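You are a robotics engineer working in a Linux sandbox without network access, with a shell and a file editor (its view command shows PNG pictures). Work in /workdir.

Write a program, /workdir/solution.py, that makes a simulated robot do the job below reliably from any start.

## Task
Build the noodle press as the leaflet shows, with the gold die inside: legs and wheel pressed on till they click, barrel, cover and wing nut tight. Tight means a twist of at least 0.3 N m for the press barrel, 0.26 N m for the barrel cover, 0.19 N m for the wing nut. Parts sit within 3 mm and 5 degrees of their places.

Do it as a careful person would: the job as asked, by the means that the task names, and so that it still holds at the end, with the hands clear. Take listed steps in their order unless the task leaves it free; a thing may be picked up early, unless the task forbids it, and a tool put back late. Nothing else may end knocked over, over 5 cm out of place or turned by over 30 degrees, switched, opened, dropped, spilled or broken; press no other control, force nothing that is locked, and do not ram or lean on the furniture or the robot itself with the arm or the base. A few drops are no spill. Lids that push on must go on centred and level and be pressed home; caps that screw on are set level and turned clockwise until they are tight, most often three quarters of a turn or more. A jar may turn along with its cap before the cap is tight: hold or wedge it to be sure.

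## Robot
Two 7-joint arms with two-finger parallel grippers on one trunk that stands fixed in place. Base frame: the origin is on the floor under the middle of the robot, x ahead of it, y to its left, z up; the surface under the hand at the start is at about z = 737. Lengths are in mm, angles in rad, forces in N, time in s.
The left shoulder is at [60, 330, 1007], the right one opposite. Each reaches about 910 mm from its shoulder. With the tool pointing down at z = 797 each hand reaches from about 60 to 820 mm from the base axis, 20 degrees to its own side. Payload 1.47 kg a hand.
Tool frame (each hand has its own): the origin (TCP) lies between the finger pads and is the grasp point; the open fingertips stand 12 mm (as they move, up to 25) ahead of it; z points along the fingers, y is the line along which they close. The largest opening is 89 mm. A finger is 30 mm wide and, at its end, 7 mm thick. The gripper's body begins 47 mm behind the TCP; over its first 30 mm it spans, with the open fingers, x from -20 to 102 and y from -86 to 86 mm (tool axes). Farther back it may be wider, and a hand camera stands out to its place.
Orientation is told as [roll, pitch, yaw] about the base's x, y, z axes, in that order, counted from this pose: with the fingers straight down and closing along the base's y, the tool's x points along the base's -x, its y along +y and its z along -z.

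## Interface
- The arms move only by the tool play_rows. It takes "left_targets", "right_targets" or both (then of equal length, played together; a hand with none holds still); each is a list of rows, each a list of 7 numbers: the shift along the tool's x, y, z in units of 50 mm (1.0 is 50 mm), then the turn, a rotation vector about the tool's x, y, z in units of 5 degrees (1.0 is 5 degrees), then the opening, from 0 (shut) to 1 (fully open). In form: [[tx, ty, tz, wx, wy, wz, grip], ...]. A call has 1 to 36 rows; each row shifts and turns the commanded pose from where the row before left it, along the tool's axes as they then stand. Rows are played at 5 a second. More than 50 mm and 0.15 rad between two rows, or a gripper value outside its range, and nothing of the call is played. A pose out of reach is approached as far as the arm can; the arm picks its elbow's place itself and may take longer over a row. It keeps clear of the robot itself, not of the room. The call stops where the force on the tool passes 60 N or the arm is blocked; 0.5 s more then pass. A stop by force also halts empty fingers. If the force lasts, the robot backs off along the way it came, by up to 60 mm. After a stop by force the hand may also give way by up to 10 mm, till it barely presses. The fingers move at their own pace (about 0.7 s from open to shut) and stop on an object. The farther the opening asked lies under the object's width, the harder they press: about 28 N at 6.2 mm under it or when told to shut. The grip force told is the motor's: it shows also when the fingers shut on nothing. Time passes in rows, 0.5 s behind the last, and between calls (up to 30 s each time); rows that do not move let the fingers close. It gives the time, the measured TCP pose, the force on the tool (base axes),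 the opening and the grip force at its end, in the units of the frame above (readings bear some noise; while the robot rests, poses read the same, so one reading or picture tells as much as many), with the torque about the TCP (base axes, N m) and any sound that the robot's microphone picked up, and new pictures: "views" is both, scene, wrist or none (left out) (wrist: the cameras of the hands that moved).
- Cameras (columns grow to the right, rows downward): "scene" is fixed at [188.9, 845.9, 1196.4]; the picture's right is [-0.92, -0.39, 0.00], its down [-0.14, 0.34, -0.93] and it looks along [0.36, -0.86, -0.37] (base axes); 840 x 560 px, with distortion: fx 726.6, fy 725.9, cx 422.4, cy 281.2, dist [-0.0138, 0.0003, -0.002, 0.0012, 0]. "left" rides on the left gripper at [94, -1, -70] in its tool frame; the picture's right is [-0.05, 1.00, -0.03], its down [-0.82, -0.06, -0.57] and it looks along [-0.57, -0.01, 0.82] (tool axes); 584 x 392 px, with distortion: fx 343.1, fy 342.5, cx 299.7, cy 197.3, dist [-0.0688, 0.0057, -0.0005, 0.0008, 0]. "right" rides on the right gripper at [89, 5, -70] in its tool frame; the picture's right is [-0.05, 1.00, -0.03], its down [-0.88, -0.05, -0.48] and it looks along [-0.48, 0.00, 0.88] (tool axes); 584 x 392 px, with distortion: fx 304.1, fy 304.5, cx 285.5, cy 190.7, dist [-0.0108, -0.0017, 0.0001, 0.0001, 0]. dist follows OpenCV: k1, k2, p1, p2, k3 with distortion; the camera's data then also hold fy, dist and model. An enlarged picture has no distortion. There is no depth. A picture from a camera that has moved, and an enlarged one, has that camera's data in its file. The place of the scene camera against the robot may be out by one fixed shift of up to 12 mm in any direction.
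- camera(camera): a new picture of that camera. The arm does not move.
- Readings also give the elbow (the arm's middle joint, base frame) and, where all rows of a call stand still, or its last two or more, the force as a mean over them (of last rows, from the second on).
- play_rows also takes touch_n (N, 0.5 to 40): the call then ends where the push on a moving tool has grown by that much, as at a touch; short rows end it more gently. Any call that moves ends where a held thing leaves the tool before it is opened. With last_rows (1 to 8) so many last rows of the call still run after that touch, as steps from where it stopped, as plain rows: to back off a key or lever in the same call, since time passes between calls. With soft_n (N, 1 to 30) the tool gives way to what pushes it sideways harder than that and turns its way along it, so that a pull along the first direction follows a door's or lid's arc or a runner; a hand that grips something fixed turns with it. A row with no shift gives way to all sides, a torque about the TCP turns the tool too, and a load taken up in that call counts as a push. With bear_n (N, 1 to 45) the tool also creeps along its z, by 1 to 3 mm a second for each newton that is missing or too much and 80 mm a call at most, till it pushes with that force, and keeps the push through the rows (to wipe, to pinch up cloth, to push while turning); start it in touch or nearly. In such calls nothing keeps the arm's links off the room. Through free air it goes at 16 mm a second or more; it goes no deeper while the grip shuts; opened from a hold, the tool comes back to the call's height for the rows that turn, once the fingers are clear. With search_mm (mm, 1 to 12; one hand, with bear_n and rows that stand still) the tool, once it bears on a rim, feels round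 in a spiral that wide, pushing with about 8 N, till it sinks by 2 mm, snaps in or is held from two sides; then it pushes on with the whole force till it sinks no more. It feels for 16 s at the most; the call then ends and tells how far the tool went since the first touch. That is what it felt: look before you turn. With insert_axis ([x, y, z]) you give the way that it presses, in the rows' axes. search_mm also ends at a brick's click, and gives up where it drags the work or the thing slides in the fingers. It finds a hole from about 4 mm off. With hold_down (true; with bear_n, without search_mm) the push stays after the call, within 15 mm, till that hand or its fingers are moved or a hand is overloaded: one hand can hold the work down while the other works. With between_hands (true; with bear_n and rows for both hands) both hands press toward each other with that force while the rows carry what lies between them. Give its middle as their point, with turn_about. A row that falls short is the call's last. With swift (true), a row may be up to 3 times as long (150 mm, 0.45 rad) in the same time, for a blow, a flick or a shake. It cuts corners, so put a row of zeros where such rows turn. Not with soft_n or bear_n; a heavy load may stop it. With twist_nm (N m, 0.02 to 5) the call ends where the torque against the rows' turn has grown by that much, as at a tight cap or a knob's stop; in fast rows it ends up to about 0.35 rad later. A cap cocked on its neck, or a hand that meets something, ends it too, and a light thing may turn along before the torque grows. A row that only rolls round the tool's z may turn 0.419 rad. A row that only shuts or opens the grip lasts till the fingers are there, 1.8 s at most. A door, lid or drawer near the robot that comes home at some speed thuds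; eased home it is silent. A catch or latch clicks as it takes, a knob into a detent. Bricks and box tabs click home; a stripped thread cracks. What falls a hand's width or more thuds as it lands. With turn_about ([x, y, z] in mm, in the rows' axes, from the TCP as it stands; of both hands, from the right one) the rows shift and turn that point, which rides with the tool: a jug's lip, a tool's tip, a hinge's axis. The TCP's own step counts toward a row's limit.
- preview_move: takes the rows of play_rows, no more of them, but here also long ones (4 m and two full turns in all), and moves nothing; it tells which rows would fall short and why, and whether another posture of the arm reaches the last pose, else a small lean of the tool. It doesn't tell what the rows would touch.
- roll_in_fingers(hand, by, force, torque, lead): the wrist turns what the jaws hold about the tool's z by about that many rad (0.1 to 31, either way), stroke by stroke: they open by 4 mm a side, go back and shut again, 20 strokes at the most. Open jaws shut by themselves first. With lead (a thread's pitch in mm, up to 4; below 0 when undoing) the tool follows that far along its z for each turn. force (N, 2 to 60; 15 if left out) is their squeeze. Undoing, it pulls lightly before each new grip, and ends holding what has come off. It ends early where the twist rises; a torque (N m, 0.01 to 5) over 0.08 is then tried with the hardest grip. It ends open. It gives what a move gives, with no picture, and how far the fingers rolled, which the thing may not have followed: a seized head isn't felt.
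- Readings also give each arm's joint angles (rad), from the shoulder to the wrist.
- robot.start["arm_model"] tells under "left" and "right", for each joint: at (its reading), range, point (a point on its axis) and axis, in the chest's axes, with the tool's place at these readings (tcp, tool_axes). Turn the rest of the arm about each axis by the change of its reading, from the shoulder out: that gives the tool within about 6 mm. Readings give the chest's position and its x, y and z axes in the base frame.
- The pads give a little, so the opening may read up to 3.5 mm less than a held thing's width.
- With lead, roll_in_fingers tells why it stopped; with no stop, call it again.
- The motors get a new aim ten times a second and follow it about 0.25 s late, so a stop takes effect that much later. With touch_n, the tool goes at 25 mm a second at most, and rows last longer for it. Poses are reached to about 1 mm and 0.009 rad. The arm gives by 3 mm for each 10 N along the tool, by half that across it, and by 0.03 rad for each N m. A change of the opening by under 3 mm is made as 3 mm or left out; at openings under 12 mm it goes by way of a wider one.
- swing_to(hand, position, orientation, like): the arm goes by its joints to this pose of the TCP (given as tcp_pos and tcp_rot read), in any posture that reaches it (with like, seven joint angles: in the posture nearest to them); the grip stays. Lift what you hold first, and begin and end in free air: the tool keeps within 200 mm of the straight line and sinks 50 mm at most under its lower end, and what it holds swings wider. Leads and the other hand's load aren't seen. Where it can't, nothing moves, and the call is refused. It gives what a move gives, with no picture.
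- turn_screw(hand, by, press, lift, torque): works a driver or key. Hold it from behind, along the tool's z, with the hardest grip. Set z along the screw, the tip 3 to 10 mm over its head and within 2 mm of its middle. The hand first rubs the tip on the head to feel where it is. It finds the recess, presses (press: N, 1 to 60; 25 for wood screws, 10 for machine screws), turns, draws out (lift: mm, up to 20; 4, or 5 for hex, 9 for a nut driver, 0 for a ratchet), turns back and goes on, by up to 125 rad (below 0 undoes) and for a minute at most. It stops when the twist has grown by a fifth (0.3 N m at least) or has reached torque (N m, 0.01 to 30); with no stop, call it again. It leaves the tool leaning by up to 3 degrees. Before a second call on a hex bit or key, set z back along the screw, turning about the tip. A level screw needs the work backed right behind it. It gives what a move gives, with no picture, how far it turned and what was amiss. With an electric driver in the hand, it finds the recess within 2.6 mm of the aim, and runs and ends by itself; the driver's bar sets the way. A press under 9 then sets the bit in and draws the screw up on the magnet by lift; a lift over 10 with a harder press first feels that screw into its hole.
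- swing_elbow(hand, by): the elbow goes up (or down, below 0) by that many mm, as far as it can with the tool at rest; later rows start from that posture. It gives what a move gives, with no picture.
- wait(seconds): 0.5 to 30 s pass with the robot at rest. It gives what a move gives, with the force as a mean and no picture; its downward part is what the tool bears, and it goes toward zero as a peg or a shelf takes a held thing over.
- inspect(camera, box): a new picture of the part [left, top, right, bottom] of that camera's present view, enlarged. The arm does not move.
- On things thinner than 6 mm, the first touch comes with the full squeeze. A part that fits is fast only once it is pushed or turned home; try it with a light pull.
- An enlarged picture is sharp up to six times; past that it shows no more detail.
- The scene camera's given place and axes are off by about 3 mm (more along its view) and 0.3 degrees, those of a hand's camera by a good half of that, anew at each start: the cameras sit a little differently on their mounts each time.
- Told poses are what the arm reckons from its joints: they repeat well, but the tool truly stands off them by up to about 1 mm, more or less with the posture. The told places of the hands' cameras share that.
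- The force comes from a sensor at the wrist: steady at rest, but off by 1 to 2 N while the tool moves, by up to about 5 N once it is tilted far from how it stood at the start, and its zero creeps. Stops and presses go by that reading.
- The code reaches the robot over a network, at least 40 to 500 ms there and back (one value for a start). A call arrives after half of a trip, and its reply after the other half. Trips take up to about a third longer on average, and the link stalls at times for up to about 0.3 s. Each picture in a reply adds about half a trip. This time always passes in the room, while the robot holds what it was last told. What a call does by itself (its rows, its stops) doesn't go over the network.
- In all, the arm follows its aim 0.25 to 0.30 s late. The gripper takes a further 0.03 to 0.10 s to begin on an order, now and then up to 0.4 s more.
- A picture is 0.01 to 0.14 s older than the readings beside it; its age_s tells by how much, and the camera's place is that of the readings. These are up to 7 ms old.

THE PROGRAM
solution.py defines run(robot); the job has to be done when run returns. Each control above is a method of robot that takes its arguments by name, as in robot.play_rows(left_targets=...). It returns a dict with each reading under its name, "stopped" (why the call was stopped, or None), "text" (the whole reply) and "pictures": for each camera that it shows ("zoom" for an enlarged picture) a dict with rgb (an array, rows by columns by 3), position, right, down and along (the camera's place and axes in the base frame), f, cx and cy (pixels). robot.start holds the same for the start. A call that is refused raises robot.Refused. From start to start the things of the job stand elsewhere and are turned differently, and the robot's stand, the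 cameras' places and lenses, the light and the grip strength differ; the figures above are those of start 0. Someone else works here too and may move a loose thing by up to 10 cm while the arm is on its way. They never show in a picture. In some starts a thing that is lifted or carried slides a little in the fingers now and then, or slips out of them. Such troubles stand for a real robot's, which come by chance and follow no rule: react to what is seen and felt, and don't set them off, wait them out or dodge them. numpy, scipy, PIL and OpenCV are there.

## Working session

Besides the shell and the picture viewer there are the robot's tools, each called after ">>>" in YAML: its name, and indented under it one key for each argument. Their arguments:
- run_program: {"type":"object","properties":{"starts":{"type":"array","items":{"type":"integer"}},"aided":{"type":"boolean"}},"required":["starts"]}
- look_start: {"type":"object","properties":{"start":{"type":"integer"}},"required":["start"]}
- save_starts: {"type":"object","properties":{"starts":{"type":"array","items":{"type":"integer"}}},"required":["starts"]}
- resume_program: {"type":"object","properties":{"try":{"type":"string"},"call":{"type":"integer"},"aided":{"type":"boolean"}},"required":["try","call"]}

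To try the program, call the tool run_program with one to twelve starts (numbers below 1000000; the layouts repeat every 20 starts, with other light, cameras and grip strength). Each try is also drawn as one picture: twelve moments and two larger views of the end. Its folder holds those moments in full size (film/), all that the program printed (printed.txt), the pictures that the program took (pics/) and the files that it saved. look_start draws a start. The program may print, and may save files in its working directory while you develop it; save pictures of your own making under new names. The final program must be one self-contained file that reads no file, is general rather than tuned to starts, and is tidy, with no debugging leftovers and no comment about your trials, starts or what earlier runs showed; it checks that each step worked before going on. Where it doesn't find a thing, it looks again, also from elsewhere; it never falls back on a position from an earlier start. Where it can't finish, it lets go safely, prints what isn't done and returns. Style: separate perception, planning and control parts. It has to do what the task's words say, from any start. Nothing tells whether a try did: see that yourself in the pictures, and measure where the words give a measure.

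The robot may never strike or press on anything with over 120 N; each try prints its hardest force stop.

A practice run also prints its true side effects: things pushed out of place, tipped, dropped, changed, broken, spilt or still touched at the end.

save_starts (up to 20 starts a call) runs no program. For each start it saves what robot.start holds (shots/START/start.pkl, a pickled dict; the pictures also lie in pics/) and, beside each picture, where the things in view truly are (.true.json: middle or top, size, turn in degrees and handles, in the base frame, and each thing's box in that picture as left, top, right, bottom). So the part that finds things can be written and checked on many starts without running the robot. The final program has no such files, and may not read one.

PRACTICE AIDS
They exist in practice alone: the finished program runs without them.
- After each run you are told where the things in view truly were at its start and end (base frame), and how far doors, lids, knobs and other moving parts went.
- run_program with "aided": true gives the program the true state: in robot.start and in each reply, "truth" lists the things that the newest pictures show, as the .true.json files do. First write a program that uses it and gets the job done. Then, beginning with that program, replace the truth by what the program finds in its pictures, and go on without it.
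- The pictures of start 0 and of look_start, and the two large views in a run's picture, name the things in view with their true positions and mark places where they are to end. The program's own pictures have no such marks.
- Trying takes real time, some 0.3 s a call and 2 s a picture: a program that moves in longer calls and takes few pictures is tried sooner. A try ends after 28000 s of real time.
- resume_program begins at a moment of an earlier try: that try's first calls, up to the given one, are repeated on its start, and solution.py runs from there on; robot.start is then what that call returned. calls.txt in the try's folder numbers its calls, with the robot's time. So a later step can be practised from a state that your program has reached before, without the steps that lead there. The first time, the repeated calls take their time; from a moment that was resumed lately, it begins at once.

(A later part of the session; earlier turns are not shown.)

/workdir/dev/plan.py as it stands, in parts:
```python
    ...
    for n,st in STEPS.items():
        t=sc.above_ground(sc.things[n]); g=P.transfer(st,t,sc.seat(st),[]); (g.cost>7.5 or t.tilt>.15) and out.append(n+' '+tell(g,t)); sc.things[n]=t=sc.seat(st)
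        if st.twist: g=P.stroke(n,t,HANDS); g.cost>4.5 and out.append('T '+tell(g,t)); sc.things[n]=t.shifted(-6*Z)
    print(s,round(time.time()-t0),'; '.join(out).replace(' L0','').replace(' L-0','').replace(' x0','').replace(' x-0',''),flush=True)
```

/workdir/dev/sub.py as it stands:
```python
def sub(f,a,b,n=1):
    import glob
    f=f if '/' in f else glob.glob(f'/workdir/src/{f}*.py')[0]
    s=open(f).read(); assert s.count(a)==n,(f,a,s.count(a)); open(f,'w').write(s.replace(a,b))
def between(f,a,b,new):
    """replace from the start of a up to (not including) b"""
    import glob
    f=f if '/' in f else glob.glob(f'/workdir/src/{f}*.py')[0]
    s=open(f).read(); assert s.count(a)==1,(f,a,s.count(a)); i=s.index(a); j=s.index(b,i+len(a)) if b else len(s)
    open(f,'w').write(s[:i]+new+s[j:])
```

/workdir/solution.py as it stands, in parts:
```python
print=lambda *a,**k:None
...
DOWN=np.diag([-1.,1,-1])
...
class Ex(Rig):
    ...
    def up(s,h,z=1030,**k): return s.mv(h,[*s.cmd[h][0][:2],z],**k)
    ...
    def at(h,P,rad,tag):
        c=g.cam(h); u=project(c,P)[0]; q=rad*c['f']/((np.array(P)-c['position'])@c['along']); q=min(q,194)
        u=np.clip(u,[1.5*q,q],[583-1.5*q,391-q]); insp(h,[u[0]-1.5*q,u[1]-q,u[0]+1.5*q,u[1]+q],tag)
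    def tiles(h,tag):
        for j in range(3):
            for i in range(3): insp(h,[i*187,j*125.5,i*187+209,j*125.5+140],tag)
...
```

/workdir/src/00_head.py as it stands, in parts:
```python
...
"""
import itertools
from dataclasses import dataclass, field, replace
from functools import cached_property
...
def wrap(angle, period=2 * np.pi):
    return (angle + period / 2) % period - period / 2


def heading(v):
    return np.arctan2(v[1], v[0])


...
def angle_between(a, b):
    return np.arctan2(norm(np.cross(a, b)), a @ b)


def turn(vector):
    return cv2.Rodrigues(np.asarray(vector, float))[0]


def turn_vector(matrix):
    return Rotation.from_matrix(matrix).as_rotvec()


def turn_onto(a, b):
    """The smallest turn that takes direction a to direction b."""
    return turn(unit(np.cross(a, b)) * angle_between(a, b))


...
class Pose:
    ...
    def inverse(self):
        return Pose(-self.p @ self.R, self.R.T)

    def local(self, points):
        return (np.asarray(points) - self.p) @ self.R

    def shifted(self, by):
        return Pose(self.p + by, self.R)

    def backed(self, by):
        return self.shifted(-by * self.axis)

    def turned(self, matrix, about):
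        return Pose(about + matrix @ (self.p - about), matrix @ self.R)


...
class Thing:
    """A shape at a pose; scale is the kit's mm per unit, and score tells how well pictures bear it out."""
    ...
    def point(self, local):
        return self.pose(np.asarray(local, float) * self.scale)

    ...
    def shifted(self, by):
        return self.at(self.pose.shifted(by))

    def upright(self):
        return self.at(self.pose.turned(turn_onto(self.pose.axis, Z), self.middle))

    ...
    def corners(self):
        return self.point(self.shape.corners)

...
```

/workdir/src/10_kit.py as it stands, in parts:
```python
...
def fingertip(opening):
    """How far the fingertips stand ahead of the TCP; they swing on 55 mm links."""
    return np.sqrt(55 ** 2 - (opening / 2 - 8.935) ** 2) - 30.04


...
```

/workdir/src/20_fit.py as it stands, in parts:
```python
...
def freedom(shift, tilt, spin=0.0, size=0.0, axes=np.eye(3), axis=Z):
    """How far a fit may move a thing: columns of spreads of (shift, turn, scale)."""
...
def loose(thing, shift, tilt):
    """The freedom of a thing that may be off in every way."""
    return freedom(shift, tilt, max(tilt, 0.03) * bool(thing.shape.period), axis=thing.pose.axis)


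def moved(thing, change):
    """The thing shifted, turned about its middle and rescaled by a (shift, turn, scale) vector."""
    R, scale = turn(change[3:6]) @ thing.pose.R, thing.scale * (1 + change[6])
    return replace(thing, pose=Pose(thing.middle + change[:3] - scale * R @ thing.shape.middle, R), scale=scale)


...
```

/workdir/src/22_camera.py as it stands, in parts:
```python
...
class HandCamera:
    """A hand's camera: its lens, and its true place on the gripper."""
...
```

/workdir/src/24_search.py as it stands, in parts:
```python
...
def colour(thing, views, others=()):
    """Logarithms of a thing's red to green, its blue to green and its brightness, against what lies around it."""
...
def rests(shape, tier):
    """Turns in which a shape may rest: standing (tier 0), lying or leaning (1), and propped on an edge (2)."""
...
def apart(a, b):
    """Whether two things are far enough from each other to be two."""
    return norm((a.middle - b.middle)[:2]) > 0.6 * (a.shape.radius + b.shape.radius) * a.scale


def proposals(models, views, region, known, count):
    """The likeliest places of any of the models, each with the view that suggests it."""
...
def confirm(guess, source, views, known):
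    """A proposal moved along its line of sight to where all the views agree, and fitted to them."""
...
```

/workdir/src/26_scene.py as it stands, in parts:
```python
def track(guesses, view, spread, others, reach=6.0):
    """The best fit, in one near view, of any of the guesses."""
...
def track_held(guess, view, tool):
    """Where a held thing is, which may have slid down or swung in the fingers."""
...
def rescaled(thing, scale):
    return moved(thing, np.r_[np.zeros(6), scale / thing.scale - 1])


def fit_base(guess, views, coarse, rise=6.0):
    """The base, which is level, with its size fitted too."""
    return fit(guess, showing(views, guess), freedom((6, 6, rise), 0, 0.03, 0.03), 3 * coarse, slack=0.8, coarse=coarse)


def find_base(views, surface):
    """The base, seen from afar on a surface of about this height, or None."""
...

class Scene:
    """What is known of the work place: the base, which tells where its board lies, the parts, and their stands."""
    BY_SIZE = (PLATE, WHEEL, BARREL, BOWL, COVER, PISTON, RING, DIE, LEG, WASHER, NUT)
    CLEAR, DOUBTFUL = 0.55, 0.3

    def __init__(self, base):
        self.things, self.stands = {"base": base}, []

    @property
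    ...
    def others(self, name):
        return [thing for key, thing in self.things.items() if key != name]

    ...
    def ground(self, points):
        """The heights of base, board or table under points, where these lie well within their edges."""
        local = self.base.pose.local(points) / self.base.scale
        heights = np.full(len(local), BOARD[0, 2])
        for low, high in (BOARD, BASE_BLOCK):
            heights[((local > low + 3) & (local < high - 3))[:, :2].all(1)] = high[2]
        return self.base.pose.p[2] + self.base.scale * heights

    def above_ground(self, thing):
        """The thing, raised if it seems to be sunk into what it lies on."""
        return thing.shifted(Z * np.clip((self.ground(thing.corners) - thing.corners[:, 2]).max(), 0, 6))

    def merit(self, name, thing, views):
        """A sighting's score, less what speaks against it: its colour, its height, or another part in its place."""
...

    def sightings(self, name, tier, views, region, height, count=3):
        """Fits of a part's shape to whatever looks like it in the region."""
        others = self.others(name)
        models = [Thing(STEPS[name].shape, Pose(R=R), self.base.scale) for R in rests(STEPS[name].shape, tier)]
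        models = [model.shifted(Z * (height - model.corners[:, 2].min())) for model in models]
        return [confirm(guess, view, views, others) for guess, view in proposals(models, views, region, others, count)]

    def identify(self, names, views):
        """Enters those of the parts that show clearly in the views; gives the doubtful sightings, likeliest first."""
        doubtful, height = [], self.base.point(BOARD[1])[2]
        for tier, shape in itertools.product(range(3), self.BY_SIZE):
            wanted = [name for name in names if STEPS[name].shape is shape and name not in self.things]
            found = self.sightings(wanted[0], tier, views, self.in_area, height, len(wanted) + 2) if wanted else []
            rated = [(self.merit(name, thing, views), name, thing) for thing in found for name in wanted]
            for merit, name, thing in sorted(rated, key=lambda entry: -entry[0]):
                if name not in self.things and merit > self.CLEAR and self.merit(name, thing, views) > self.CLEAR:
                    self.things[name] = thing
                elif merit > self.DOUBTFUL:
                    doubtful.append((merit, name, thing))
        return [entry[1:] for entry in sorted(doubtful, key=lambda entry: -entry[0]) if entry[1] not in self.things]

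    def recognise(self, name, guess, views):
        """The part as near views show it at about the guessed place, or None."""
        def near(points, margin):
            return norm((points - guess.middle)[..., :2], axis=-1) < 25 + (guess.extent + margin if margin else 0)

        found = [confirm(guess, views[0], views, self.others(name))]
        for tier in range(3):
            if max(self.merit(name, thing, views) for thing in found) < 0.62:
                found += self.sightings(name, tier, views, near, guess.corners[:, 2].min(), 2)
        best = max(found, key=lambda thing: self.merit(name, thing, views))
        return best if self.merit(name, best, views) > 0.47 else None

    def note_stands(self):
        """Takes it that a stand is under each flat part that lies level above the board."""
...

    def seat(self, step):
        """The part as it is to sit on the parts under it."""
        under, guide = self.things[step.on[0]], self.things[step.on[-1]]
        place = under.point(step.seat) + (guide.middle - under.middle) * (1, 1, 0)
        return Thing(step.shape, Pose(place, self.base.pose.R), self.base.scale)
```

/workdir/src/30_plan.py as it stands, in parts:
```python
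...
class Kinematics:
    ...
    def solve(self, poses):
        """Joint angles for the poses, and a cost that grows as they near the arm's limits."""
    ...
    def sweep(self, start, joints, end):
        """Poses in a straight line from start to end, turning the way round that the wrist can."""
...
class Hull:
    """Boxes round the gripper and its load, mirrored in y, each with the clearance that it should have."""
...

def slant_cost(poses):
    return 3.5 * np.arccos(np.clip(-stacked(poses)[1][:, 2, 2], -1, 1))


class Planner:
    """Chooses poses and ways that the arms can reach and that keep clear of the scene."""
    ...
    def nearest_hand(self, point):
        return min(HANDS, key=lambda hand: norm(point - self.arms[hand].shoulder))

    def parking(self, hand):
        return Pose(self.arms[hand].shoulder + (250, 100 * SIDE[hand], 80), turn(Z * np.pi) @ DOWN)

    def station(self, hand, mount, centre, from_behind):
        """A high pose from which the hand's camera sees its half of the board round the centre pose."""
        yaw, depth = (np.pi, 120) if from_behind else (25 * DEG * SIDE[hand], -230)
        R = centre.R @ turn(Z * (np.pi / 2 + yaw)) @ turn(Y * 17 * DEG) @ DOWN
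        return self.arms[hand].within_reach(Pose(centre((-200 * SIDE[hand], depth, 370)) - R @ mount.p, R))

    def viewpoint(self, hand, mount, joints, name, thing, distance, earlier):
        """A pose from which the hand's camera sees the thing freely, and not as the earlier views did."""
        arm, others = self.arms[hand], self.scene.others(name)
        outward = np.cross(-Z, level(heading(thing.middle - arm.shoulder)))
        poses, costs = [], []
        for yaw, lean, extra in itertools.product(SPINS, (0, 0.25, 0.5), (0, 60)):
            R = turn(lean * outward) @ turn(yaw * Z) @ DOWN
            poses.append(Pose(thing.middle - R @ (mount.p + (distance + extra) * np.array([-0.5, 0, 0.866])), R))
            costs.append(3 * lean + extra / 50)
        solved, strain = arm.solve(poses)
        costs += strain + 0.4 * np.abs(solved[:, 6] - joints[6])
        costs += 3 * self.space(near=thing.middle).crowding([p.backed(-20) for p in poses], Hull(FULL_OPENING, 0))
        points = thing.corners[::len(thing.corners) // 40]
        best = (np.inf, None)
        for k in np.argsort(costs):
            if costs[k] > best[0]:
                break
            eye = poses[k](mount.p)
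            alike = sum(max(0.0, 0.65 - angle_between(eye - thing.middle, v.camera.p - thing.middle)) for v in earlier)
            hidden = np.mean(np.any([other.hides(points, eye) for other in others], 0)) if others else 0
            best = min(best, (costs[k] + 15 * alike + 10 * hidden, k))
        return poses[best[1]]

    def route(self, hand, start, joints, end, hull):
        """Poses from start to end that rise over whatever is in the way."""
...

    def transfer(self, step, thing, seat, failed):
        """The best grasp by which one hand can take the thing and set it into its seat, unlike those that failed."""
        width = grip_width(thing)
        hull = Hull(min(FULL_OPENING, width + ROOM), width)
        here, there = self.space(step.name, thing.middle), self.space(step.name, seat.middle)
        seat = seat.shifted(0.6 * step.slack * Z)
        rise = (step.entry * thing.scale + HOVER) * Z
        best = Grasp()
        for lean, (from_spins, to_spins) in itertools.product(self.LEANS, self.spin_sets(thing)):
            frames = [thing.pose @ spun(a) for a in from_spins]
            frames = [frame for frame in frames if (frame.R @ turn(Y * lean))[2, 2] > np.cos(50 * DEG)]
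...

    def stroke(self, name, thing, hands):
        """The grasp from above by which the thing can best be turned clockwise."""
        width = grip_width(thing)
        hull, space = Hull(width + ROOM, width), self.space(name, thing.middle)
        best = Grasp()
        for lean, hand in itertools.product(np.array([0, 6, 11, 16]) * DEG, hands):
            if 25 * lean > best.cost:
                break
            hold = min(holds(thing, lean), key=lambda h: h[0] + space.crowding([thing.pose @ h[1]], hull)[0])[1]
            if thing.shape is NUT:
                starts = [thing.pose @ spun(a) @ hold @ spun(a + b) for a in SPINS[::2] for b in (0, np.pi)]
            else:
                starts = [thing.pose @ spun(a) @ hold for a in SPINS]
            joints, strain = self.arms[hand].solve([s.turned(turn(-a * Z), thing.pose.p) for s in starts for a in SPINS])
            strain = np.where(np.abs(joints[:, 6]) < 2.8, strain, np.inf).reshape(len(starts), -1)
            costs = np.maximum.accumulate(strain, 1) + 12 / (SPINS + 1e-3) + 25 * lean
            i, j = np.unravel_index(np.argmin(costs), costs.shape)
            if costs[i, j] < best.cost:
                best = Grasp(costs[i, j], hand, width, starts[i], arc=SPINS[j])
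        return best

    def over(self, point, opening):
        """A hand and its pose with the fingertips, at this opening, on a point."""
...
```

```bash
cd /workdir && cat > src/40_control.py <<'E'


# ======================================================================================
# Control
# ======================================================================================

class Setback(Exception):
    """Something didn't go as planned; the step may be tried again."""


class Link:
    """The robot, with its newest readings and a count of the clicks that it has heard."""

    def __init__(self, robot):
        self.robot, self.readings, self.clicks = robot, dict(robot.start), 0

    def call(self, control, **arguments):
        try:
            reply = getattr(self.robot, control)(**arguments)
        except self.robot.Refused as refusal:
            raise Setback(f"the robot refused: {refusal}") from refusal
        self.readings.update(reply)
        self.clicks += any(sound in str(reply.get("heard")) for sound in ("snap", "click"))
        return reply


class Arm:
    """One arm with its gripper and camera. Its load is the thing that it carries, in the tool's frame."""
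    MOST_ROWS = 36
    GIVE = np.array([0.15, 0.15, 0.3])

    def __init__(self, link, hand):
        self.link, self.hand = link, hand
        self.asked, self.load, self.zero = FULL_OPENING, None, np.zeros(3)
        self.camera = HandCamera(link.robot.start["pictures"][hand], self.tool)

    def read(self, name):
        return np.array(self.link.readings[f"{self.hand}_{name}"], float)

    @property
    def tool(self):
        return Pose(self.read("tcp_pos"), Rotation.from_euler("xyz", self.read("tcp_rot")).as_matrix() @ DOWN)

    @property
    def joints(self):
        return self.read("joint angles")

    @property
    def opening(self):
        return float(self.read("grip_width"))

    @property
    def force(self):
        return self.read("contact_force") - self.zero

    @property
    def held(self):
        return self.load.at(self.tool @ self.load.pose)

    def hold(self, thing):
        self.load = thing.at(self.tool.inverse() @ thing.pose)

    def tare(self):
        self.zero = self.read("contact_force")

    def picture(self, box):
        picture = self.link.call("inspect", camera=self.hand, box=box)["pictures"]["zoom"]
        return self.camera.view(picture, self.tool, self.opening)

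    def look(self, points, margin):
        """An enlarged view of the points."""
        around = np.vstack([points + margin * way for way in (X, -X, Y, -Y, Z, -Z)])
        return self.picture(self.camera.box(self.tool, around))

    def scan(self, count):
        return [self.picture(box) for box in self.camera.tiles(count)]

    def rows(self, poses, stride, roll):
        """Rows that lead through the poses, by stride mm and roll rad at most."""
        rows = []
        for here, there in zip([self.tool, *poses], poses):
            shift, twist = here.local(there.p), turn_vector(here.R.T @ there.R)
            count = int(np.ceil(max(norm(shift) / stride, norm(twist) / roll) - 1e-4))
            rows += [[*(shift @ turn(twist * k / count) / (50 * count)), *(twist / (5 * DEG * count))]
                     for k in range(count)]
        return rows

    def play(self, poses, stride=45.0, roll=0.145, rest=0, **guards):
        """Goes through the poses and stands still for some rows; tells why it was stopped, if it was."""
        rows = [[*map(float, row), self.asked / FULL_OPENING] for row in self.rows(poses, stride, roll) + [[0] * 6] * rest]
        for first in range(0, len(rows), self.MOST_ROWS):
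            targets = {f"{self.hand}_targets": rows[first:first + self.MOST_ROWS]}
            stopped = self.link.call("play_rows", **targets, **guards)["stopped"]
            if self.load and (self.opening < 2.5 or "left the tool" in str(stopped)):
                raise Setback("it slipped out of the fingers")
            if stopped:
                return stopped
        return None

    def move(self, poses, **manner):
        stopped = self.play(poses, **manner)
        if stopped:
            raise Setback(f"the {self.hand} arm was stopped: {stopped}")

    def swing(self, pose, joints):
        orientation = Rotation.from_matrix(pose.R @ DOWN).as_euler("xyz")
        self.link.call("swing_to", hand=self.hand, position=pose.p.tolist(), orientation=orientation.tolist(),
                       like=np.clip(joints, -3, 3).tolist())

    def settle(self, pose, point):
        """Goes to the pose, and makes up for friction in the joints at a point given in the tool's frame."""
        self.move([pose], stride=8, rest=1)
        for _ in range(3):
            miss = pose(point) - self.tool(point)
            if norm(miss[:2]) > 0.3:
                self.move([self.tool.shifted(miss)], rest=1)

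    def push(self, way, force, stride=1.5):
        """Goes along the way until it meets that force; tells whether it did."""
        return bool(self.play([self.tool.shifted(way)], stride, touch_n=force))

    def feel_for_hole(self, reach):
        self.play([], rest=8, bear_n=6, search_mm=reach, insert_axis=(-Z @ self.tool.R).tolist())

    def relax(self):
        """Gives way to what pushes on the tool."""
        if norm(self.force) > 4:
            self.play([self.tool @ Pose(self.GIVE * (self.force @ self.tool.R))], stride=4)

    def set_opening(self, opening):
        self.asked = float(np.clip(opening, 0, FULL_OPENING))
        self.play([], rest=1)

    def release(self):
        self.relax()
        self.load = None
        self.set_opening(self.opening + ROOM + 1)

    def twist(self, centre, arc, torque):
        """Turns what the fingers hold clockwise round the upright through centre; tells whether it met the torque."""
        poses = [self.tool.turned(turn(-a * Z), centre) for a in np.arange(0.12, arc, 0.12)]
        return bool(self.play(poses, bear_n=4, twist_nm=torque))


class Hands:
    """Both arms, led along the planner's ways. While one works, the other waits at its side."""

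    def __init__(self, link, planner):
        self.planner = planner
        self.arms = {hand: Arm(link, hand) for hand in HANDS}

    def follow(self, arm, pose, rest=0):
        opening = arm.opening if arm.load else max(arm.opening, arm.asked)
        way = self.planner.route(arm.hand, arm.tool, arm.joints, pose, Hull(opening, arm.opening, arm.load))
        arm.move(way, stride=30 if arm.load else 48, rest=rest)

    def raise_to(self, arm, pose):
        """Brings the arm to a pose high over the work, with its elbow up."""
        if self.planner.scene and arm.tool.p[2] < self.planner.scene.base.pose.p[2] + 260:
            self.follow(arm, pose)
        joints = self.planner.arms[arm.hand].solve([pose])[0][0]
        if norm(arm.tool.p - pose.p) > 10 or np.abs(joints - arm.joints).max() > 0.35:
            arm.swing(pose, joints)

    def park(self, hand):
        self.raise_to(self.arms[hand], self.planner.parking(hand))

    def use(self, hand):
        self.park(OTHER[hand])
        return self.arms[hand]

    def travel(self, hand, pose):
        """Brings a hand to the pose and to rest."""
        arm = self.use(hand)
        self.follow(arm, pose, rest=2)
        return arm
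E
cat > src/50_job.py <<'E'


# ======================================================================================
# The job
# ======================================================================================

TOLD_SURFACE = 737.0
ATTEMPTS = 5


class Lookout:
    """Moves the cameras about to find the parts, and keeps the scene up to date."""

    def __init__(self, hands, planner):
        self.hands, self.planner = hands, planner
        self.uncalibrated = set(HANDS)

    @property
    def scene(self):
        return self.planner.scene

    def calibrate(self, arm):
        if arm.hand in self.uncalibrated:
            views = [arm.look(arm.tool([(3, 47 * side, 0)]), 30) for side in (1, -1)]
            if arm.camera.calibrate(views, arm.tool, arm.opening):
                self.uncalibrated.remove(arm.hand)

    def overview(self, centre, tiles):
        """Views of the whole board, from its front and from behind."""
        views = []
        for hand, from_behind in itertools.product(HANDS, (False, True)):
            arm = self.hands.use(hand)
            self.hands.raise_to(arm, self.planner.station(hand, arm.camera.mount, centre, from_behind))
            arm.set_opening(FULL_OPENING)
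            self.calibrate(arm)
            views += arm.scan(tiles)
        return views

    def survey(self):
        """Finds the base and the parts."""
        base = find_base([view for arm in self.hands.arms.values() for view in arm.scan(1)], TOLD_SURFACE)
        ahead = np.mean([arm.tool.p for arm in self.hands.arms.values()], 0) * (1, 1, 0) + (150, 0, TOLD_SURFACE)
        base = base or find_base(self.overview(Pose(ahead, turn(-np.pi / 2 * Z)), 1), TOLD_SURFACE)
        if base is None:
            raise Setback("the press's base is nowhere to be seen")
        views = self.overview(base.pose, 3)
        self.planner.scene = Scene(fit_base(fit_base(base, views, 3), views, 1))
        self.seek(list(STEPS), views)
        self.scene.note_stands()
        self.gauge()

    def gauge(self):
        """Touches the base: its height then tells the size of the kit."""
        grasp = self.planner.over(self.scene.base.pose.p, 0)
        arm = self.hands.travel(grasp.hand, grasp.pick.backed(100))
        view = arm.look(self.scene.base.corners, 8)
        base = track([self.scene.base], view, freedom(3, 0, 0.02), self.scene.others("base"))
        arm.asked = 0
        arm.move([grasp.pick.shifted(base.pose.p - self.scene.base.pose.p).backed(9)], stride=18, rest=1)
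        if arm.push(-18 * Z, 3, stride=1):
            sight = base.middle - view.camera.p
            growth = (arm.tool(Z * fingertip(0)) - base.pose.p)[2] / (base.pose.p - view.camera.p)[2]
            base = moved(base, np.r_[growth * sight, 0, 0, 0, growth])
        arm.move([arm.tool.backed(40)])
        self.scene.things = {name: rescaled(thing, base.scale) for name, thing in self.scene.things.items()}
        self.scene.things["base"] = base

    def circle(self, name, thing, distance):
        """Brings the nearer hand to two places from which it sees the thing, and yields its arm at each."""
        arm, eyes = self.hands.use(self.planner.nearest_hand(thing.middle)), []
        for _ in range(2):
            pose = self.planner.viewpoint(arm.hand, arm.camera.mount, arm.joints, name, thing, distance, eyes)
            self.hands.travel(arm.hand, pose)
            eyes.append(pose(arm.camera.mount.p))
            yield arm

    def examine(self, name, guess):
        """Looks closely at a guessed part; enters it into the scene if it is there, and else strikes it out."""
        self.scene.things[name] = guess
        views = [arm.look(guess.corners, 25) for arm in self.circle(name, guess, 175 + 1.2 * guess.extent)]
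        thing = self.scene.recognise(name, guess, views)
        del self.scene.things[name]
        if thing:
            self.scene.things[name] = self.scene.above_ground(thing)
            if thing.shape is NUT:
                self.scene.note_peg(thing, views)
        return bool(thing)

    def seek(self, names, views):
        """Searches the views for these parts, and has a closer look at what is doubtful."""
        examined = []
        for name, thing in self.scene.identify(names, views):
            new = all(apart(thing, other) for other in examined if other.shape is thing.shape)
            if name not in self.scene.things and new and sum(other.shape is thing.shape for other in examined) < 4:
                examined.append(thing)
                self.examine(name, thing)

    def locate(self, name):
        """A part as it lies now: where it last was, or else near there, or else anywhere."""
        def confirmed():
            return name in self.scene.things and self.examine(name, self.scene.things[name])

        last = self.scene.things.get(name)
        if confirmed():
            return
        if last:
            self.seek([name], [view for arm in self.circle(name, last, 330) for view in arm.scan(3)])
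            if confirmed():
                return
        self.seek([name], self.overview(self.scene.base.pose, 3))
        if not confirmed():
            raise Setback("it is nowhere to be seen")

    def recheck(self, arm, name):
        """Has a last look at a part from where the arm is; gives how far it is from where it was thought to be."""
        known = self.scene.things[name]
        seen = track([known], arm.look(known.corners, 10), loose(known, 2, 0.01), self.scene.others(name))
        if seen.score < 0.4 or norm(seen.middle - known.middle) > 8:
            raise Setback("it is no longer where it was")
        self.scene.things[name] = seen
        return seen.middle - known.middle

    def seat(self, arm, step, cover):
        """A part's seat as the arm's camera sees it past the cover."""
        things, shift = self.scene.things, np.zeros(3)
        centre = self.scene.seat(step).pose.p
        for name, spread, reach in zip(step.on, (1.5, (0.7, 0.7, 0.3)), (5, 2)):
            known = things[name].shifted(shift)
            view = arm.look(known.corners[norm((known.corners - centre)[:, :2], axis=1) < 85], 6)
            seen = track([known], view, freedom(spread, 0, 0.01 * bool(known.shape.period)),
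                         [cover, *(things[key] for key in things if key not in (name, step.name))], reach)
            if seen.score < 0.35:
                raise Setback(f"the {name} is not where it was")
            shift, things[name] = seen.middle - things[name].middle, seen
        return self.scene.seat(step)

    def load(self, arm):
        """The thing that the arm holds, as its camera sees it."""
        held = arm.held
        seen = track_held(held, arm.look(np.vstack([held.corners, held.corners - 15 * Z]), 6), arm.tool)
        if seen.score < 0.4:
            raise Setback("it isn't in the fingers as it should be")
        arm.hold(seen)
        return seen


class Assembly:
    """Takes the leaflet's steps one after the other."""

    def __init__(self, robot):
        self.link, self.planner = Link(robot), Planner(robot.start)
        self.hands = Hands(self.link, self.planner)
        self.lookout = Lookout(self.hands, self.planner)
        self.taken_at, self.failed = None, []

    @property
    def scene(self):
        return self.planner.scene

    def build(self):
        left = list(STEPS.values())
        try:
            self.lookout.survey()
            while left:
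                self.persist(self.mount, left[0])
                if left[0].twist:
                    self.persist(self.tighten, left[0])
                del left[0]
        except Setback as setback:
            print(f"Stopped at the {left[0].name}: {setback}. Not done: {', '.join(step.name for step in left)}.")
        for hand in HANDS:
            with contextlib.suppress(Setback):
                self.hands.park(hand)

    def persist(self, action, step):
        """Tries an action a few times, with the hands emptied after each setback."""
        self.failed = []
        for attempt in range(1, ATTEMPTS + 1):
            try:
                return action(step)
            except Setback:
                self.empty_hands(step)
                if attempt == ATTEMPTS:
                    raise

    def empty_hands(self, step):
        """Puts back what a hand still holds; what it has lost is taken to lie under it."""
        for arm in self.hands.arms.values():
            if arm.load and arm.opening > 2.5:
                with contextlib.suppress(Setback):
                    self.hands.travel(arm.hand, self.taken_at.shifted(HOVER * Z))
                    arm.push(-(HOVER + 1) * Z, 3, stride=3)
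            if arm.load:
                held = arm.held
                fall = (held.corners[:, 2] - self.scene.ground(held.corners)).min()
                self.scene.things[step.name] = held.shifted(-fall * (fall > 15) * Z)
                arm.release()

    def mount(self, step):
        """Brings a part to its seat, and presses it home if it clicks."""
        self.lookout.locate(step.name)
        clicks = self.link.clicks
        if not self.scene.is_seated(step):
            grasp = self.planner.transfer(step, self.failed)
            arm = self.reach_for(step.name, grasp)
            self.take(arm, step.name, grasp)
            self.place(arm, step, grasp.place)
            self.check(arm, step)
        if step.clicks and self.link.clicks == clicks:
            self.tamp(step)

    def reach_for(self, name, grasp):
        """Brings the open fingers round a part."""
        if grasp.hand is None:
            raise Setback("no hand can get at it")
        self.failed.append(grasp.pick)
        arm = self.hands.use(grasp.hand)
        arm.asked = grasp.opening
        self.hands.travel(arm.hand, grasp.pick.backed(STANDOFF))
        pick = grasp.pick.shifted(self.lookout.recheck(arm, name))
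        arm.move([pick.backed(STANDOFF - 10)], stride=8)
        if arm.play([pick], stride=5, touch_n=6) and pick.local(arm.tool.p)[2] < -2.5:
            arm.move([pick.backed(STANDOFF)], stride=12)
            raise Setback("something is in the fingers' way")
        return arm

    def close_on(self, arm, name, width):
        arm.set_opening(width - GRIPS[STEPS[name].shape].squeeze)
        if not -4.5 < arm.opening - width < 2:
            arm.set_opening(width + ROOM)
            arm.move([arm.tool.backed(STANDOFF)], stride=12)
            raise Setback("the fingers missed it")

    def take(self, arm, name, grasp):
        self.close_on(arm, name, grasp.width)
        self.failed.pop()
        self.taken_at, thing = arm.tool, self.scene.things.pop(name)
        arm.hold(thing.shifted(-arm.tool.local(thing.middle)[1] * arm.tool.R[:, 1]))
        arm.move([arm.tool.shifted(22 * Z)], stride=6)

    def place(self, arm, step, pose):
        """Carries the load to its seat, lines it up by sight, sets it in and lets go."""
        hover = (step.entry * self.scene.base.scale + HOVER) * Z
        self.hands.travel(arm.hand, pose.shifted(hover))
        for _ in range(3):
            held = self.lookout.load(arm)
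            pose = lined_up(arm.tool, held, self.lookout.seat(arm, step, held))
            if self.insert(arm, step, pose):
                self.scene.things[step.name] = arm.held
                arm.release()
                arm.move([arm.tool.backed(STANDOFF + 10)], stride=14, rest=2)
                return
            arm.relax()
            arm.move([arm.tool.shifted((pose.p + hover - arm.tool.p) * Z)], stride=8, rest=2)
        raise Setback("it doesn't go into its seat")

    def insert(self, arm, step, pose):
        """Lowers the load until the tool is at the pose, feeling for the way in; tells whether it got there."""
        def gap():
            return arm.tool(arm.load.pose.p)[2] - pose(arm.load.pose.p)[2]

        clicks, entry = self.link.clicks, step.entry * arm.load.scale + 3
        arm.move([pose.shifted(min(entry + 15, gap()) * Z)], stride=10)
        arm.settle(pose.shifted(entry * Z), arm.load.pose.p)
        arm.tare()
        arm.push(-(gap() + 10) * Z, 3)
        for reach in (0, 2.5, 4):
            if gap() > step.slack and reach:
                arm.feel_for_hole(reach)
            if gap() > step.slack:
                arm.push(-(gap() + 10) * Z, 4)
        if gap() > step.slack:
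            return False
        for force in (10, 20, 32) if step.clicks else ():
            if self.link.clicks == clicks:
                arm.push(-(step.slack + 0.4 * force) * Z, force)
                arm.relax()
        return True

    def check(self, arm, step):
        """Makes sure by sight that a part sits in its seat."""
        placed = self.scene.things[step.name]
        seat = self.lookout.seat(arm, step, placed)
        guesses = [placed.upright().shifted(seat.pose.p - placed.upright().pose.p), placed]
        seen = track(guesses, arm.look(placed.corners, 10), loose(placed, 1.5, 0.03), self.scene.others(step.name))
        self.scene.things[step.name] = seen
        if seen.score < 0.4 or not self.scene.is_seated(step):
            raise Setback("it doesn't sit as it should")
        self.scene.things[step.name] = seen.upright()

    def tamp(self, step):
        """Presses a part home from above with the fingertips."""
        thing, clicks = self.scene.things[step.name], self.link.clicks
        grasp = self.planner.over(thing.point(thing.shape.height * Z), 13 if thing.shape is WHEEL else 0)
        arm = self.hands.travel(grasp.hand, grasp.pick.backed(HOVER))
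        arm.set_opening(grasp.width)
        arm.tare()
        arm.play([grasp.pick.backed(-5)], stride=3, touch_n=5)
        for force in (25, 40, 40):
            if self.link.clicks == clicks:
                arm.push(-20 * Z, force)
        arm.move([grasp.pick.backed(STANDOFF)], stride=14)

    def tighten(self, step):
        """Screws a part down, stroke by stroke, until it takes well over the twist that is asked for."""
        grasp = self.planner.stroke(step.name, HANDS)
        arm = self.reach_for(step.name, grasp)
        for _ in range(16):
            arm.tare()
            self.close_on(arm, step.name, grasp.width)
            thing, start = self.scene.things[step.name], arm.tool
            tight = arm.twist(thing.middle, grasp.arc, 1.5 * step.twist)
            spin = turn(Z * heading((arm.tool.R @ start.R.T)[:, 0]))
            self.scene.things[step.name] = thing.at(thing.pose.turned(spin, thing.middle).shifted((arm.tool.p - start.p) * Z))
            arm.release()
            if tight:
                break
            grasp = self.planner.stroke(step.name, [arm.hand])
            arm.move(self.planner.arms[arm.hand].sweep(arm.tool, arm.joints, grasp.pick)[::-2][::-1], roll=0.3, swift=True)
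        arm.move([arm.tool.backed(STANDOFF)], stride=14, rest=2)
        self.lookout.recheck(arm, step.name)
        if not tight:
            raise Setback("it doesn't get tight")


def run(robot):
    Assembly(robot).build()
E
cd dev && python - <<'E'
from sub import *
sub('00',"import itertools\n","import contextlib\nimport itertools\n")
between('26',"    def sightings(","    def identify(",'''    def sightings(self, shape, tier, views, region, height, others, count):
        """Fits of a shape to whatever looks like it in the region, on ground of about this height."""
        models = [Thing(shape, Pose(R=R), self.base.scale) for R in rests(shape, tier)]
        models = [model.shifted(Z * (height - model.corners[:, 2].min())) for model in models]
        return [confirm(guess, view, views, others) for guess, view in proposals(models, views, region, others, count)]

''')
sub('26',"            found = self.sightings(wanted[0], tier, views, self.in_area, height, len(wanted) + 2) if wanted else []\n","""            if not wanted:
                continue
            found = self.sightings(shape, tier, views, self.in_area, height, self.others(None), len(wanted) + 2)
""")
between('26',"        def near(points, margin):","        best = max(found",'''        others, height = self.others(name), guess.corners[:, 2].min()
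        found = [confirm(guess, views[0], views, others)]
        for tier in range(3):
            if max(self.merit(name, thing, views) for thing in found) < 0.62:
                found += self.sightings(guess.shape, tier, views, vicinity(guess, 30), height, others, 2)
''')
sub('26',"class Scene:",'''def vicinity(thing, reach):
    """A region for the middles of things near this one; their edges, which are asked for with a margin, lie wider."""
    return lambda points, margin: norm((points - thing.middle)[..., :2], axis=-1) < reach + thing.extent * (margin > 0) + margin


class Scene:''')
sub('26',"    def seat(self, step):",'''    def note_peg(self, nut, views):
        """Enters the nut's peg, if it stands close to it."""
        pegs = self.sightings(PEG, 0, views, vicinity(nut, 45), self.base.point(BOARD[1])[2], self.others(None), 2)
        self.stands += [peg for peg in pegs if peg.score > 0.5]

    def seat(self, step):''')
open('../src/26_scene.py','a').write('''
    def is_seated(self, step):
        thing, seat = self.things[step.name], self.seat(step)
        off = thing.middle - seat.middle
        askew = abs(wrap(heading(seat.pose.R.T @ thing.pose.R[:, 0]), PLATE.period)) if thing.shape is PLATE else 0
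        return norm(off[:2]) < 2.8 and -12 < off[2] < step.slack + 0.8 and max(thing.tilt, askew) < 4 * DEG
''')
sub('30','''    def transfer(self, step, thing, seat, failed):
        """The best grasp by which one hand can take the thing and set it into its seat, unlike those that failed."""
''','''    def transfer(self, step, failed):
        """The best grasp by which one hand can take a part and set it into its seat, unlike those that failed."""
        thing, seat = self.scene.things[step.name], self.scene.seat(step)
''')
sub('30','''    def stroke(self, name, thing, hands):
        """The grasp from above by which the thing can best be turned clockwise."""
''','''    def stroke(self, name, hands):
        """The grasp from above by which a part can best be turned clockwise."""
        thing = self.scene.things[name].upright()
''')
sub('30',"angle_between(eye - thing.middle, v.camera.p - thing.middle)) for v in earlier)","angle_between(eye - thing.middle, old - thing.middle)) for old in earlier)")
sub('30',"and not as the earlier views did","and from another side than the earlier eyes")
sub('30',"def slant_cost(poses):",'''def lined_up(tool, held, seat):
    """The tool's pose at which the thing that it holds sits in the seat."""
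    R = turn_onto(held.pose.axis, Z)
    if held.shape is PLATE:
        R = turn(Z * wrap(heading(seat.pose.R[:, 0]) - heading(R @ held.pose.R[:, 0]), PLATE.period)) @ R
    return tool.turned(R, held.pose.p).shifted(seat.pose.p - held.pose.p)


def slant_cost(poses):''')
sub('./plan.py',"t=sc.above_ground(sc.things[n]); g=P.transfer(st,t,sc.seat(st),[]);","sc.things[n]=t=sc.above_ground(sc.things[n]); g=P.transfer(st,[]);")
sub('./plan.py',"P.stroke(n,t,HANDS)","P.stroke(n,HANDS)")
E
cat > harness.py <<'E'

# ---- dev harness ----
import pickle, time, traceback
_L=open('log.txt','w',buffering=1); _S=dict(n=0,truth={},ev=[],t0=time.time(),clock=0,shots=0)
def _f(v,d=1): return '['+' '.join('%.*f'%(d,x) for x in np.ravel(v))+']'
def _log(*a): print(*a,file=_L)
def _truth(n,t):
    key=n.split()[0] if 'die' in n or 'leg' in n else {'barrel':'press barrel'}.get(n,n)
    c=[k for k in _S['truth'] if key in k['name']]
    return min(c,key=lambda k:norm(k['centre']-t.middle)) if c else None
def _th(n,t):
    if t is None: return 'None'
    k=_truth(n,t); s='%s %.2f %s t%.1f'%(n,t.score,_f(t.middle),t.tilt/DEG)
    return s+(' err%s T%d'%(_f(t.middle-k['centre']),k['tilt']) if k else '')
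def _pk(t): return t and (t.shape.name,t.pose.p,t.pose.R,t.scale,t.score)
def _pv(v): return dict(id=v.id,cam=(v.camera.p,v.camera.R),f=v.f,c=v.centre+.5,fingers=[_pk(f) for f in v.fingers])
_EV=open('events.pkl','wb')
def _ev(**k): pickle.dump(dict(k,call=_S['n'],truth=_S['truth']),_EV); _EV.flush()
def _wrap(owner,name):
    def deco(fn):
        old=owner[name] if isinstance(owner,dict) else getattr(owner,name); new=lambda *a,**k:fn(old,*a,**k)
        owner.__setitem__(name,new) if isinstance(owner,dict) else setattr(owner,name,new)
    return deco
@_wrap(Link,'call')
def _(old,self,control,**a):
    try: r=old(self,control,**a)
    except Setback as e: _log('  REFUSED',control,e); raise
    _S['n']+=1; _S['clock']=self.readings.get('clock',0)
    if control=='inspect': _S['truth']=r.get('truth') or []; return r
    h=a.get('hand') or ('left' if 'left_targets' in a else 'right'); rows=np.array(a.get(h+'_targets',[[0]*7]))
    ex={k:v for k,v in r.items() if not k.startswith(('left_','right_','chest')) and k not in('text','truth','pictures','clock') and v is not None}
    _log('  .',_S['n'],r.get('clock'),control[:4],h[0],len(rows),*['%s=%s'%(k,v if np.isscalar(v) else _f(v)) for k,v in a.items() if 'targets' not in k and k not in('hand','like','orientation','position')],_f(r[h+'_tcp_pos']),_f(r[h+'_tcp_rot'],3),'F',_f(r[h+'_contact_force']),'T',_f(r[h+'_wrist_torque'],2),'w',r[h+'_grip_width'],r[h+'_grip_force'],'q',_f(r[h+'_joint angles']),ex or '')
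    return r
@_wrap(Arm,'picture')
def _(old,self,box):
    v=old(self,box); v.id=_S['n']; return v
@_wrap(Setback,'__init__')
def _(old,self,*a): _log('!! SETBACK',*a); _S.setdefault('setbacks',[]).append('%s@%d: %s'%(_S.get('step'),_S['n'],a[0][:60])); old(self,*a)
@_wrap(globals(),'track')
def _(old,g,view,spread,others,reach=6.):
    t=old(g,view,spread,others,reach); n=t.shape.name
    if n in('die','leg'): n=_S['step'] if n in _S['step'] else 'gold die'
    _log(' track',view.id,_th(n,t),'moved',_f(t.middle-g[0].middle)); _ev(kind='track',name=n,step=_S.get('step'),guess=_pk(g[0]),thing=_pk(t),views=[_pv(view)],others=[_pk(o) for o in others],spread=spread); return t
@_wrap(Scene,'recognise')
def _(old,self,n,g,views):
    t=old(self,n,g,views); _log(' recognise',[v.id for v in views],_th(n,t),'guess',_f(g.middle),t and _f(colour(t,views,self.others(n)[1:]),2)); _ev(kind='recognise',name=n,guess=_pk(g),thing=_pk(t),views=[_pv(v) for v in views],scene={k:_pk(o) for k,o in self.things.items()}); return t
@_wrap(Scene,'identify')
def _(old,self,names,views):
    _ev(kind='identify',names=names,views=[_pv(v) for v in views],scene={k:_pk(o) for k,o in self.things.items()})
    d=old(self,names,views); _log(' identify base',_f(self.base.pose.p),'%.4f'%self.base.scale,[(n,round(self.things[n].score,2)) for n in names if n in self.things],'doubt',[(n,round(t.score,2),_f(t.middle,0)) for n,t in d[:6]]); return d
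@_wrap(Lookout,'gauge')
def _(old,self): old(self); _log(' gauge',_f(self.scene.base.pose.p),'%.4f'%self.scene.base.scale)
def _tell(g,t):
    if not g.hand: return 'NONE'
    h=t.pose.inverse()@g.pick; q=g.pick.local(t.point(Z*(GRIPS[t.shape].low+GRIPS[t.shape].high)/2))
    return '%s cost %.1f lean %.0f x %.0f bite %.1f arc %.0f'%(g.hand,g.cost,np.arctan2(h.R[2,0],-h.R[2,2])/DEG,q[0],fingertip(g.width)-q[2],g.arc/DEG)
@_wrap(Planner,'transfer')
def _(old,self,step,*a):
    _ev(kind='transfer',name=step.name,scene={k:_pk(o) for k,o in self.scene.things.items()})
    g=old(self,step,*a); _log(' plan',_tell(g,self.scene.things[step.name])); return g
@_wrap(Planner,'stroke')
def _(old,self,n,*a,**k): g=old(self,n,*a,**k); _log(' stroke',_tell(g,self.scene.things[n])); return g
@_wrap(Assembly,'insert')
def _(old,self,arm,step,pose):
    _log(' insert to',_f(pose.p)); r=old(self,arm,step,pose); _log(' inserted',r,'off',_f(arm.tool(arm.load.pose.p)-pose(arm.load.pose.p))); return r
@_wrap(Assembly,'persist')
def _(old,self,action,step):
    _S['step']=step.name; _log('==',step.name,action.__name__,'call',_S['n'],'clock',_S['clock'],'real %.0f'%(time.time()-_S['t0']))
    _ev(kind='state',name=step.name,scene={k:_pk(o) for k,o in self.scene.things.items()},cams={h:((a.camera.mount.p,a.camera.mount.R),(a.camera.correction.p,a.camera.correction.R)) for h,a in self.hands.arms.items()})
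    return old(self,action,step)
@_wrap(Scene,'is_seated')
def _(old,self,step):
    r=old(self,step); d=self.things[step.name].middle-self.seat(step).middle
    if norm(d)<30: _log(' seated',r,_f(d))
    return r
@_wrap(globals(),'run')
def _(old,robot):
    try: old(robot)
    except Exception: _log(traceback.format_exc()); print(traceback.format_exc()[-700:])
    print('clock',_S['clock'],'real %.0f'%(time.time()-_S['t0']),'calls',_S['n'],_S.get('setbacks',[])[:12])
E
cat > extra.py <<'E'
ATTEMPTS=3
def _twist(self,centre,arc,torque):
    def go(a,step,**k):
        poses=[self.tool.turned(turn(-b*Z),centre) for b in np.linspace(0,a,int(a/step)+2)[1:]]; return self.play(poses,**k)
    t0=self.read('wrist_torque')[2]; n=int(np.ceil(arc/1.2)); _S['strokes']=_S.get('strokes',0)+(_S['step']=='wing nut')
    for k in range(n):
        st=go(arc/n,.1,bear_n=4,twist_nm=.15)
        if st or abs(self.read('wrist_torque')[2]-t0)>.2:
            _log(' fine'); self.play([],rest=2)
            for j in range(14):
                go(.05 if j<8 else .12,.03,rest=1)
                if abs(self.read('wrist_torque')[2]-t0)>torque: self.play([],rest=5); return True
                if abs(self.joints[6])>2.9: break
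            return False
    self.picture([0,0,583,391]); _log(' truth',[(t['name'],t['centre'][2],t['yaw']) for t in _S['truth'] if t['centre'][2]>820])
    return _S['strokes']>=7
Arm.twist=_twist
E
cat > mk.sh <<'E'
#!/bin/bash
cd /workdir; cat src/*.py > solution.py; [ "$1" = final ] || cat dev/harness.py "$@" >> solution.py; python -c "import ast;ast.parse(open('solution.py').read())"; wc -l solution.py
E
chmod +x mk.sh; ./mk.sh dev/extra.py; python -m pyflakes ../solution.py 2>&1 | head; head -5 ../runs/012_start2/calls.txt
```

```text
1857 solution.py
python3.13: No module named pyflakes
1 1.8 s swing_to
2 4.2 s swing_to
3 5.5 s wait
4 5.8 s inspect
5 6.2 s inspect
```

>>> run_program:
  starts: [9]
  aided: true

```text
start 9: the program ran to its end; ended at 566 s after 427 calls; force stops 0; side effects: none; picture: runs/014_start9/film.png
truly, at the start (base frame, mm): catch bowl middle [404.0, 149.0, 759.0], turned 139.0 degrees; collar plate middle [567.0, 13.0, 763.0], turned 179.0 degrees; gold noodle die middle [408.0, -401.0, 755.0], turned -12.0 degrees; sealing ring middle [518.0, 147.0, 753.0], turned -93.0 degrees; press piston middle [592.0, -478.0, 806.0], turned 6.0 degrees; washer middle [490.0, -436.0, 751.0], turned 106.0 degrees; white noodle die middle [405.0, -332.0, 755.0], turned -93.0 degrees; black noodle die middle [398.0, -481.0, 755.0], turned -93.0 degrees; press leg middle [425.0, 82.0, 785.0], turned 36.0 degrees; press leg middle [422.0, 32.0, 785.0], turned -93.0 degrees; press leg middle [420.0, -18.0, 785.0], turned 118.0 degrees; press leg middle [418.0, -68.0, 785.0], turned 77.0 degrees; press barrel middle [573.0, -368.0, 785.0], turned 130.0 degrees; barrel cover middle [607.0, -540.0, 754.0], turned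 90.0 degrees; hand wheel middle [502.0, -507.0, 752.0], turned 10.0 degrees; wing nut middle [393.0, -261.0, 749.0], turned 65.0 degrees
truly, at the end (base frame, mm): catch bowl middle [552.0, -190.0, 773.0], turned 86.0 degrees; collar plate middle [552.0, -189.0, 825.0], turned 177.0 degrees; gold noodle die middle [551.0, -188.0, 837.0], turned 49.0 degrees; sealing ring middle [553.0, -186.0, 843.0], turned -88.0 degrees; press piston middle [592.0, -478.0, 806.0], turned 6.0 degrees; washer middle [490.0, -436.0, 751.0], turned 106.0 degrees; white noodle die middle [511.0, -283.0, 761.0], turned -79.0 degrees; black noodle die middle [583.0, -286.0, 761.0], turned -20.0 degrees; press leg middle [507.0, -139.0, 785.0], turned -41.0 degrees; press leg middle [502.0, -235.0, 785.0], turned -137.0 degrees; press leg middle [602.0, -144.0, 785.0], turned 82.0 degrees; press leg middle [598.0, -239.0, 785.0], turned -22.0 degrees; press barrel middle [574.0, -368.0, 785.0], turned 130.0 degrees; barrel cover middle [608.0, -540.0, 754.0], turned 90.0 degrees; hand wheel middle [502.0, -507.0, 752.0], turned 10.0 degrees; wing nut middle [392.0, -263.0, 749.0], turned 65.0 degrees
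Stopped at the sealing ring: it is nowhere to be seen. Not done: sealing ring, barrel, piston, cover, wheel, washer, wing nut.
clock 565.6 real 672 calls 427 ["sealing ring@310: it doesn't sit as it should", 'sealing ring@380: it is nowhere to be seen', 'sealing ring@426: it is nowhere to be seen']
```

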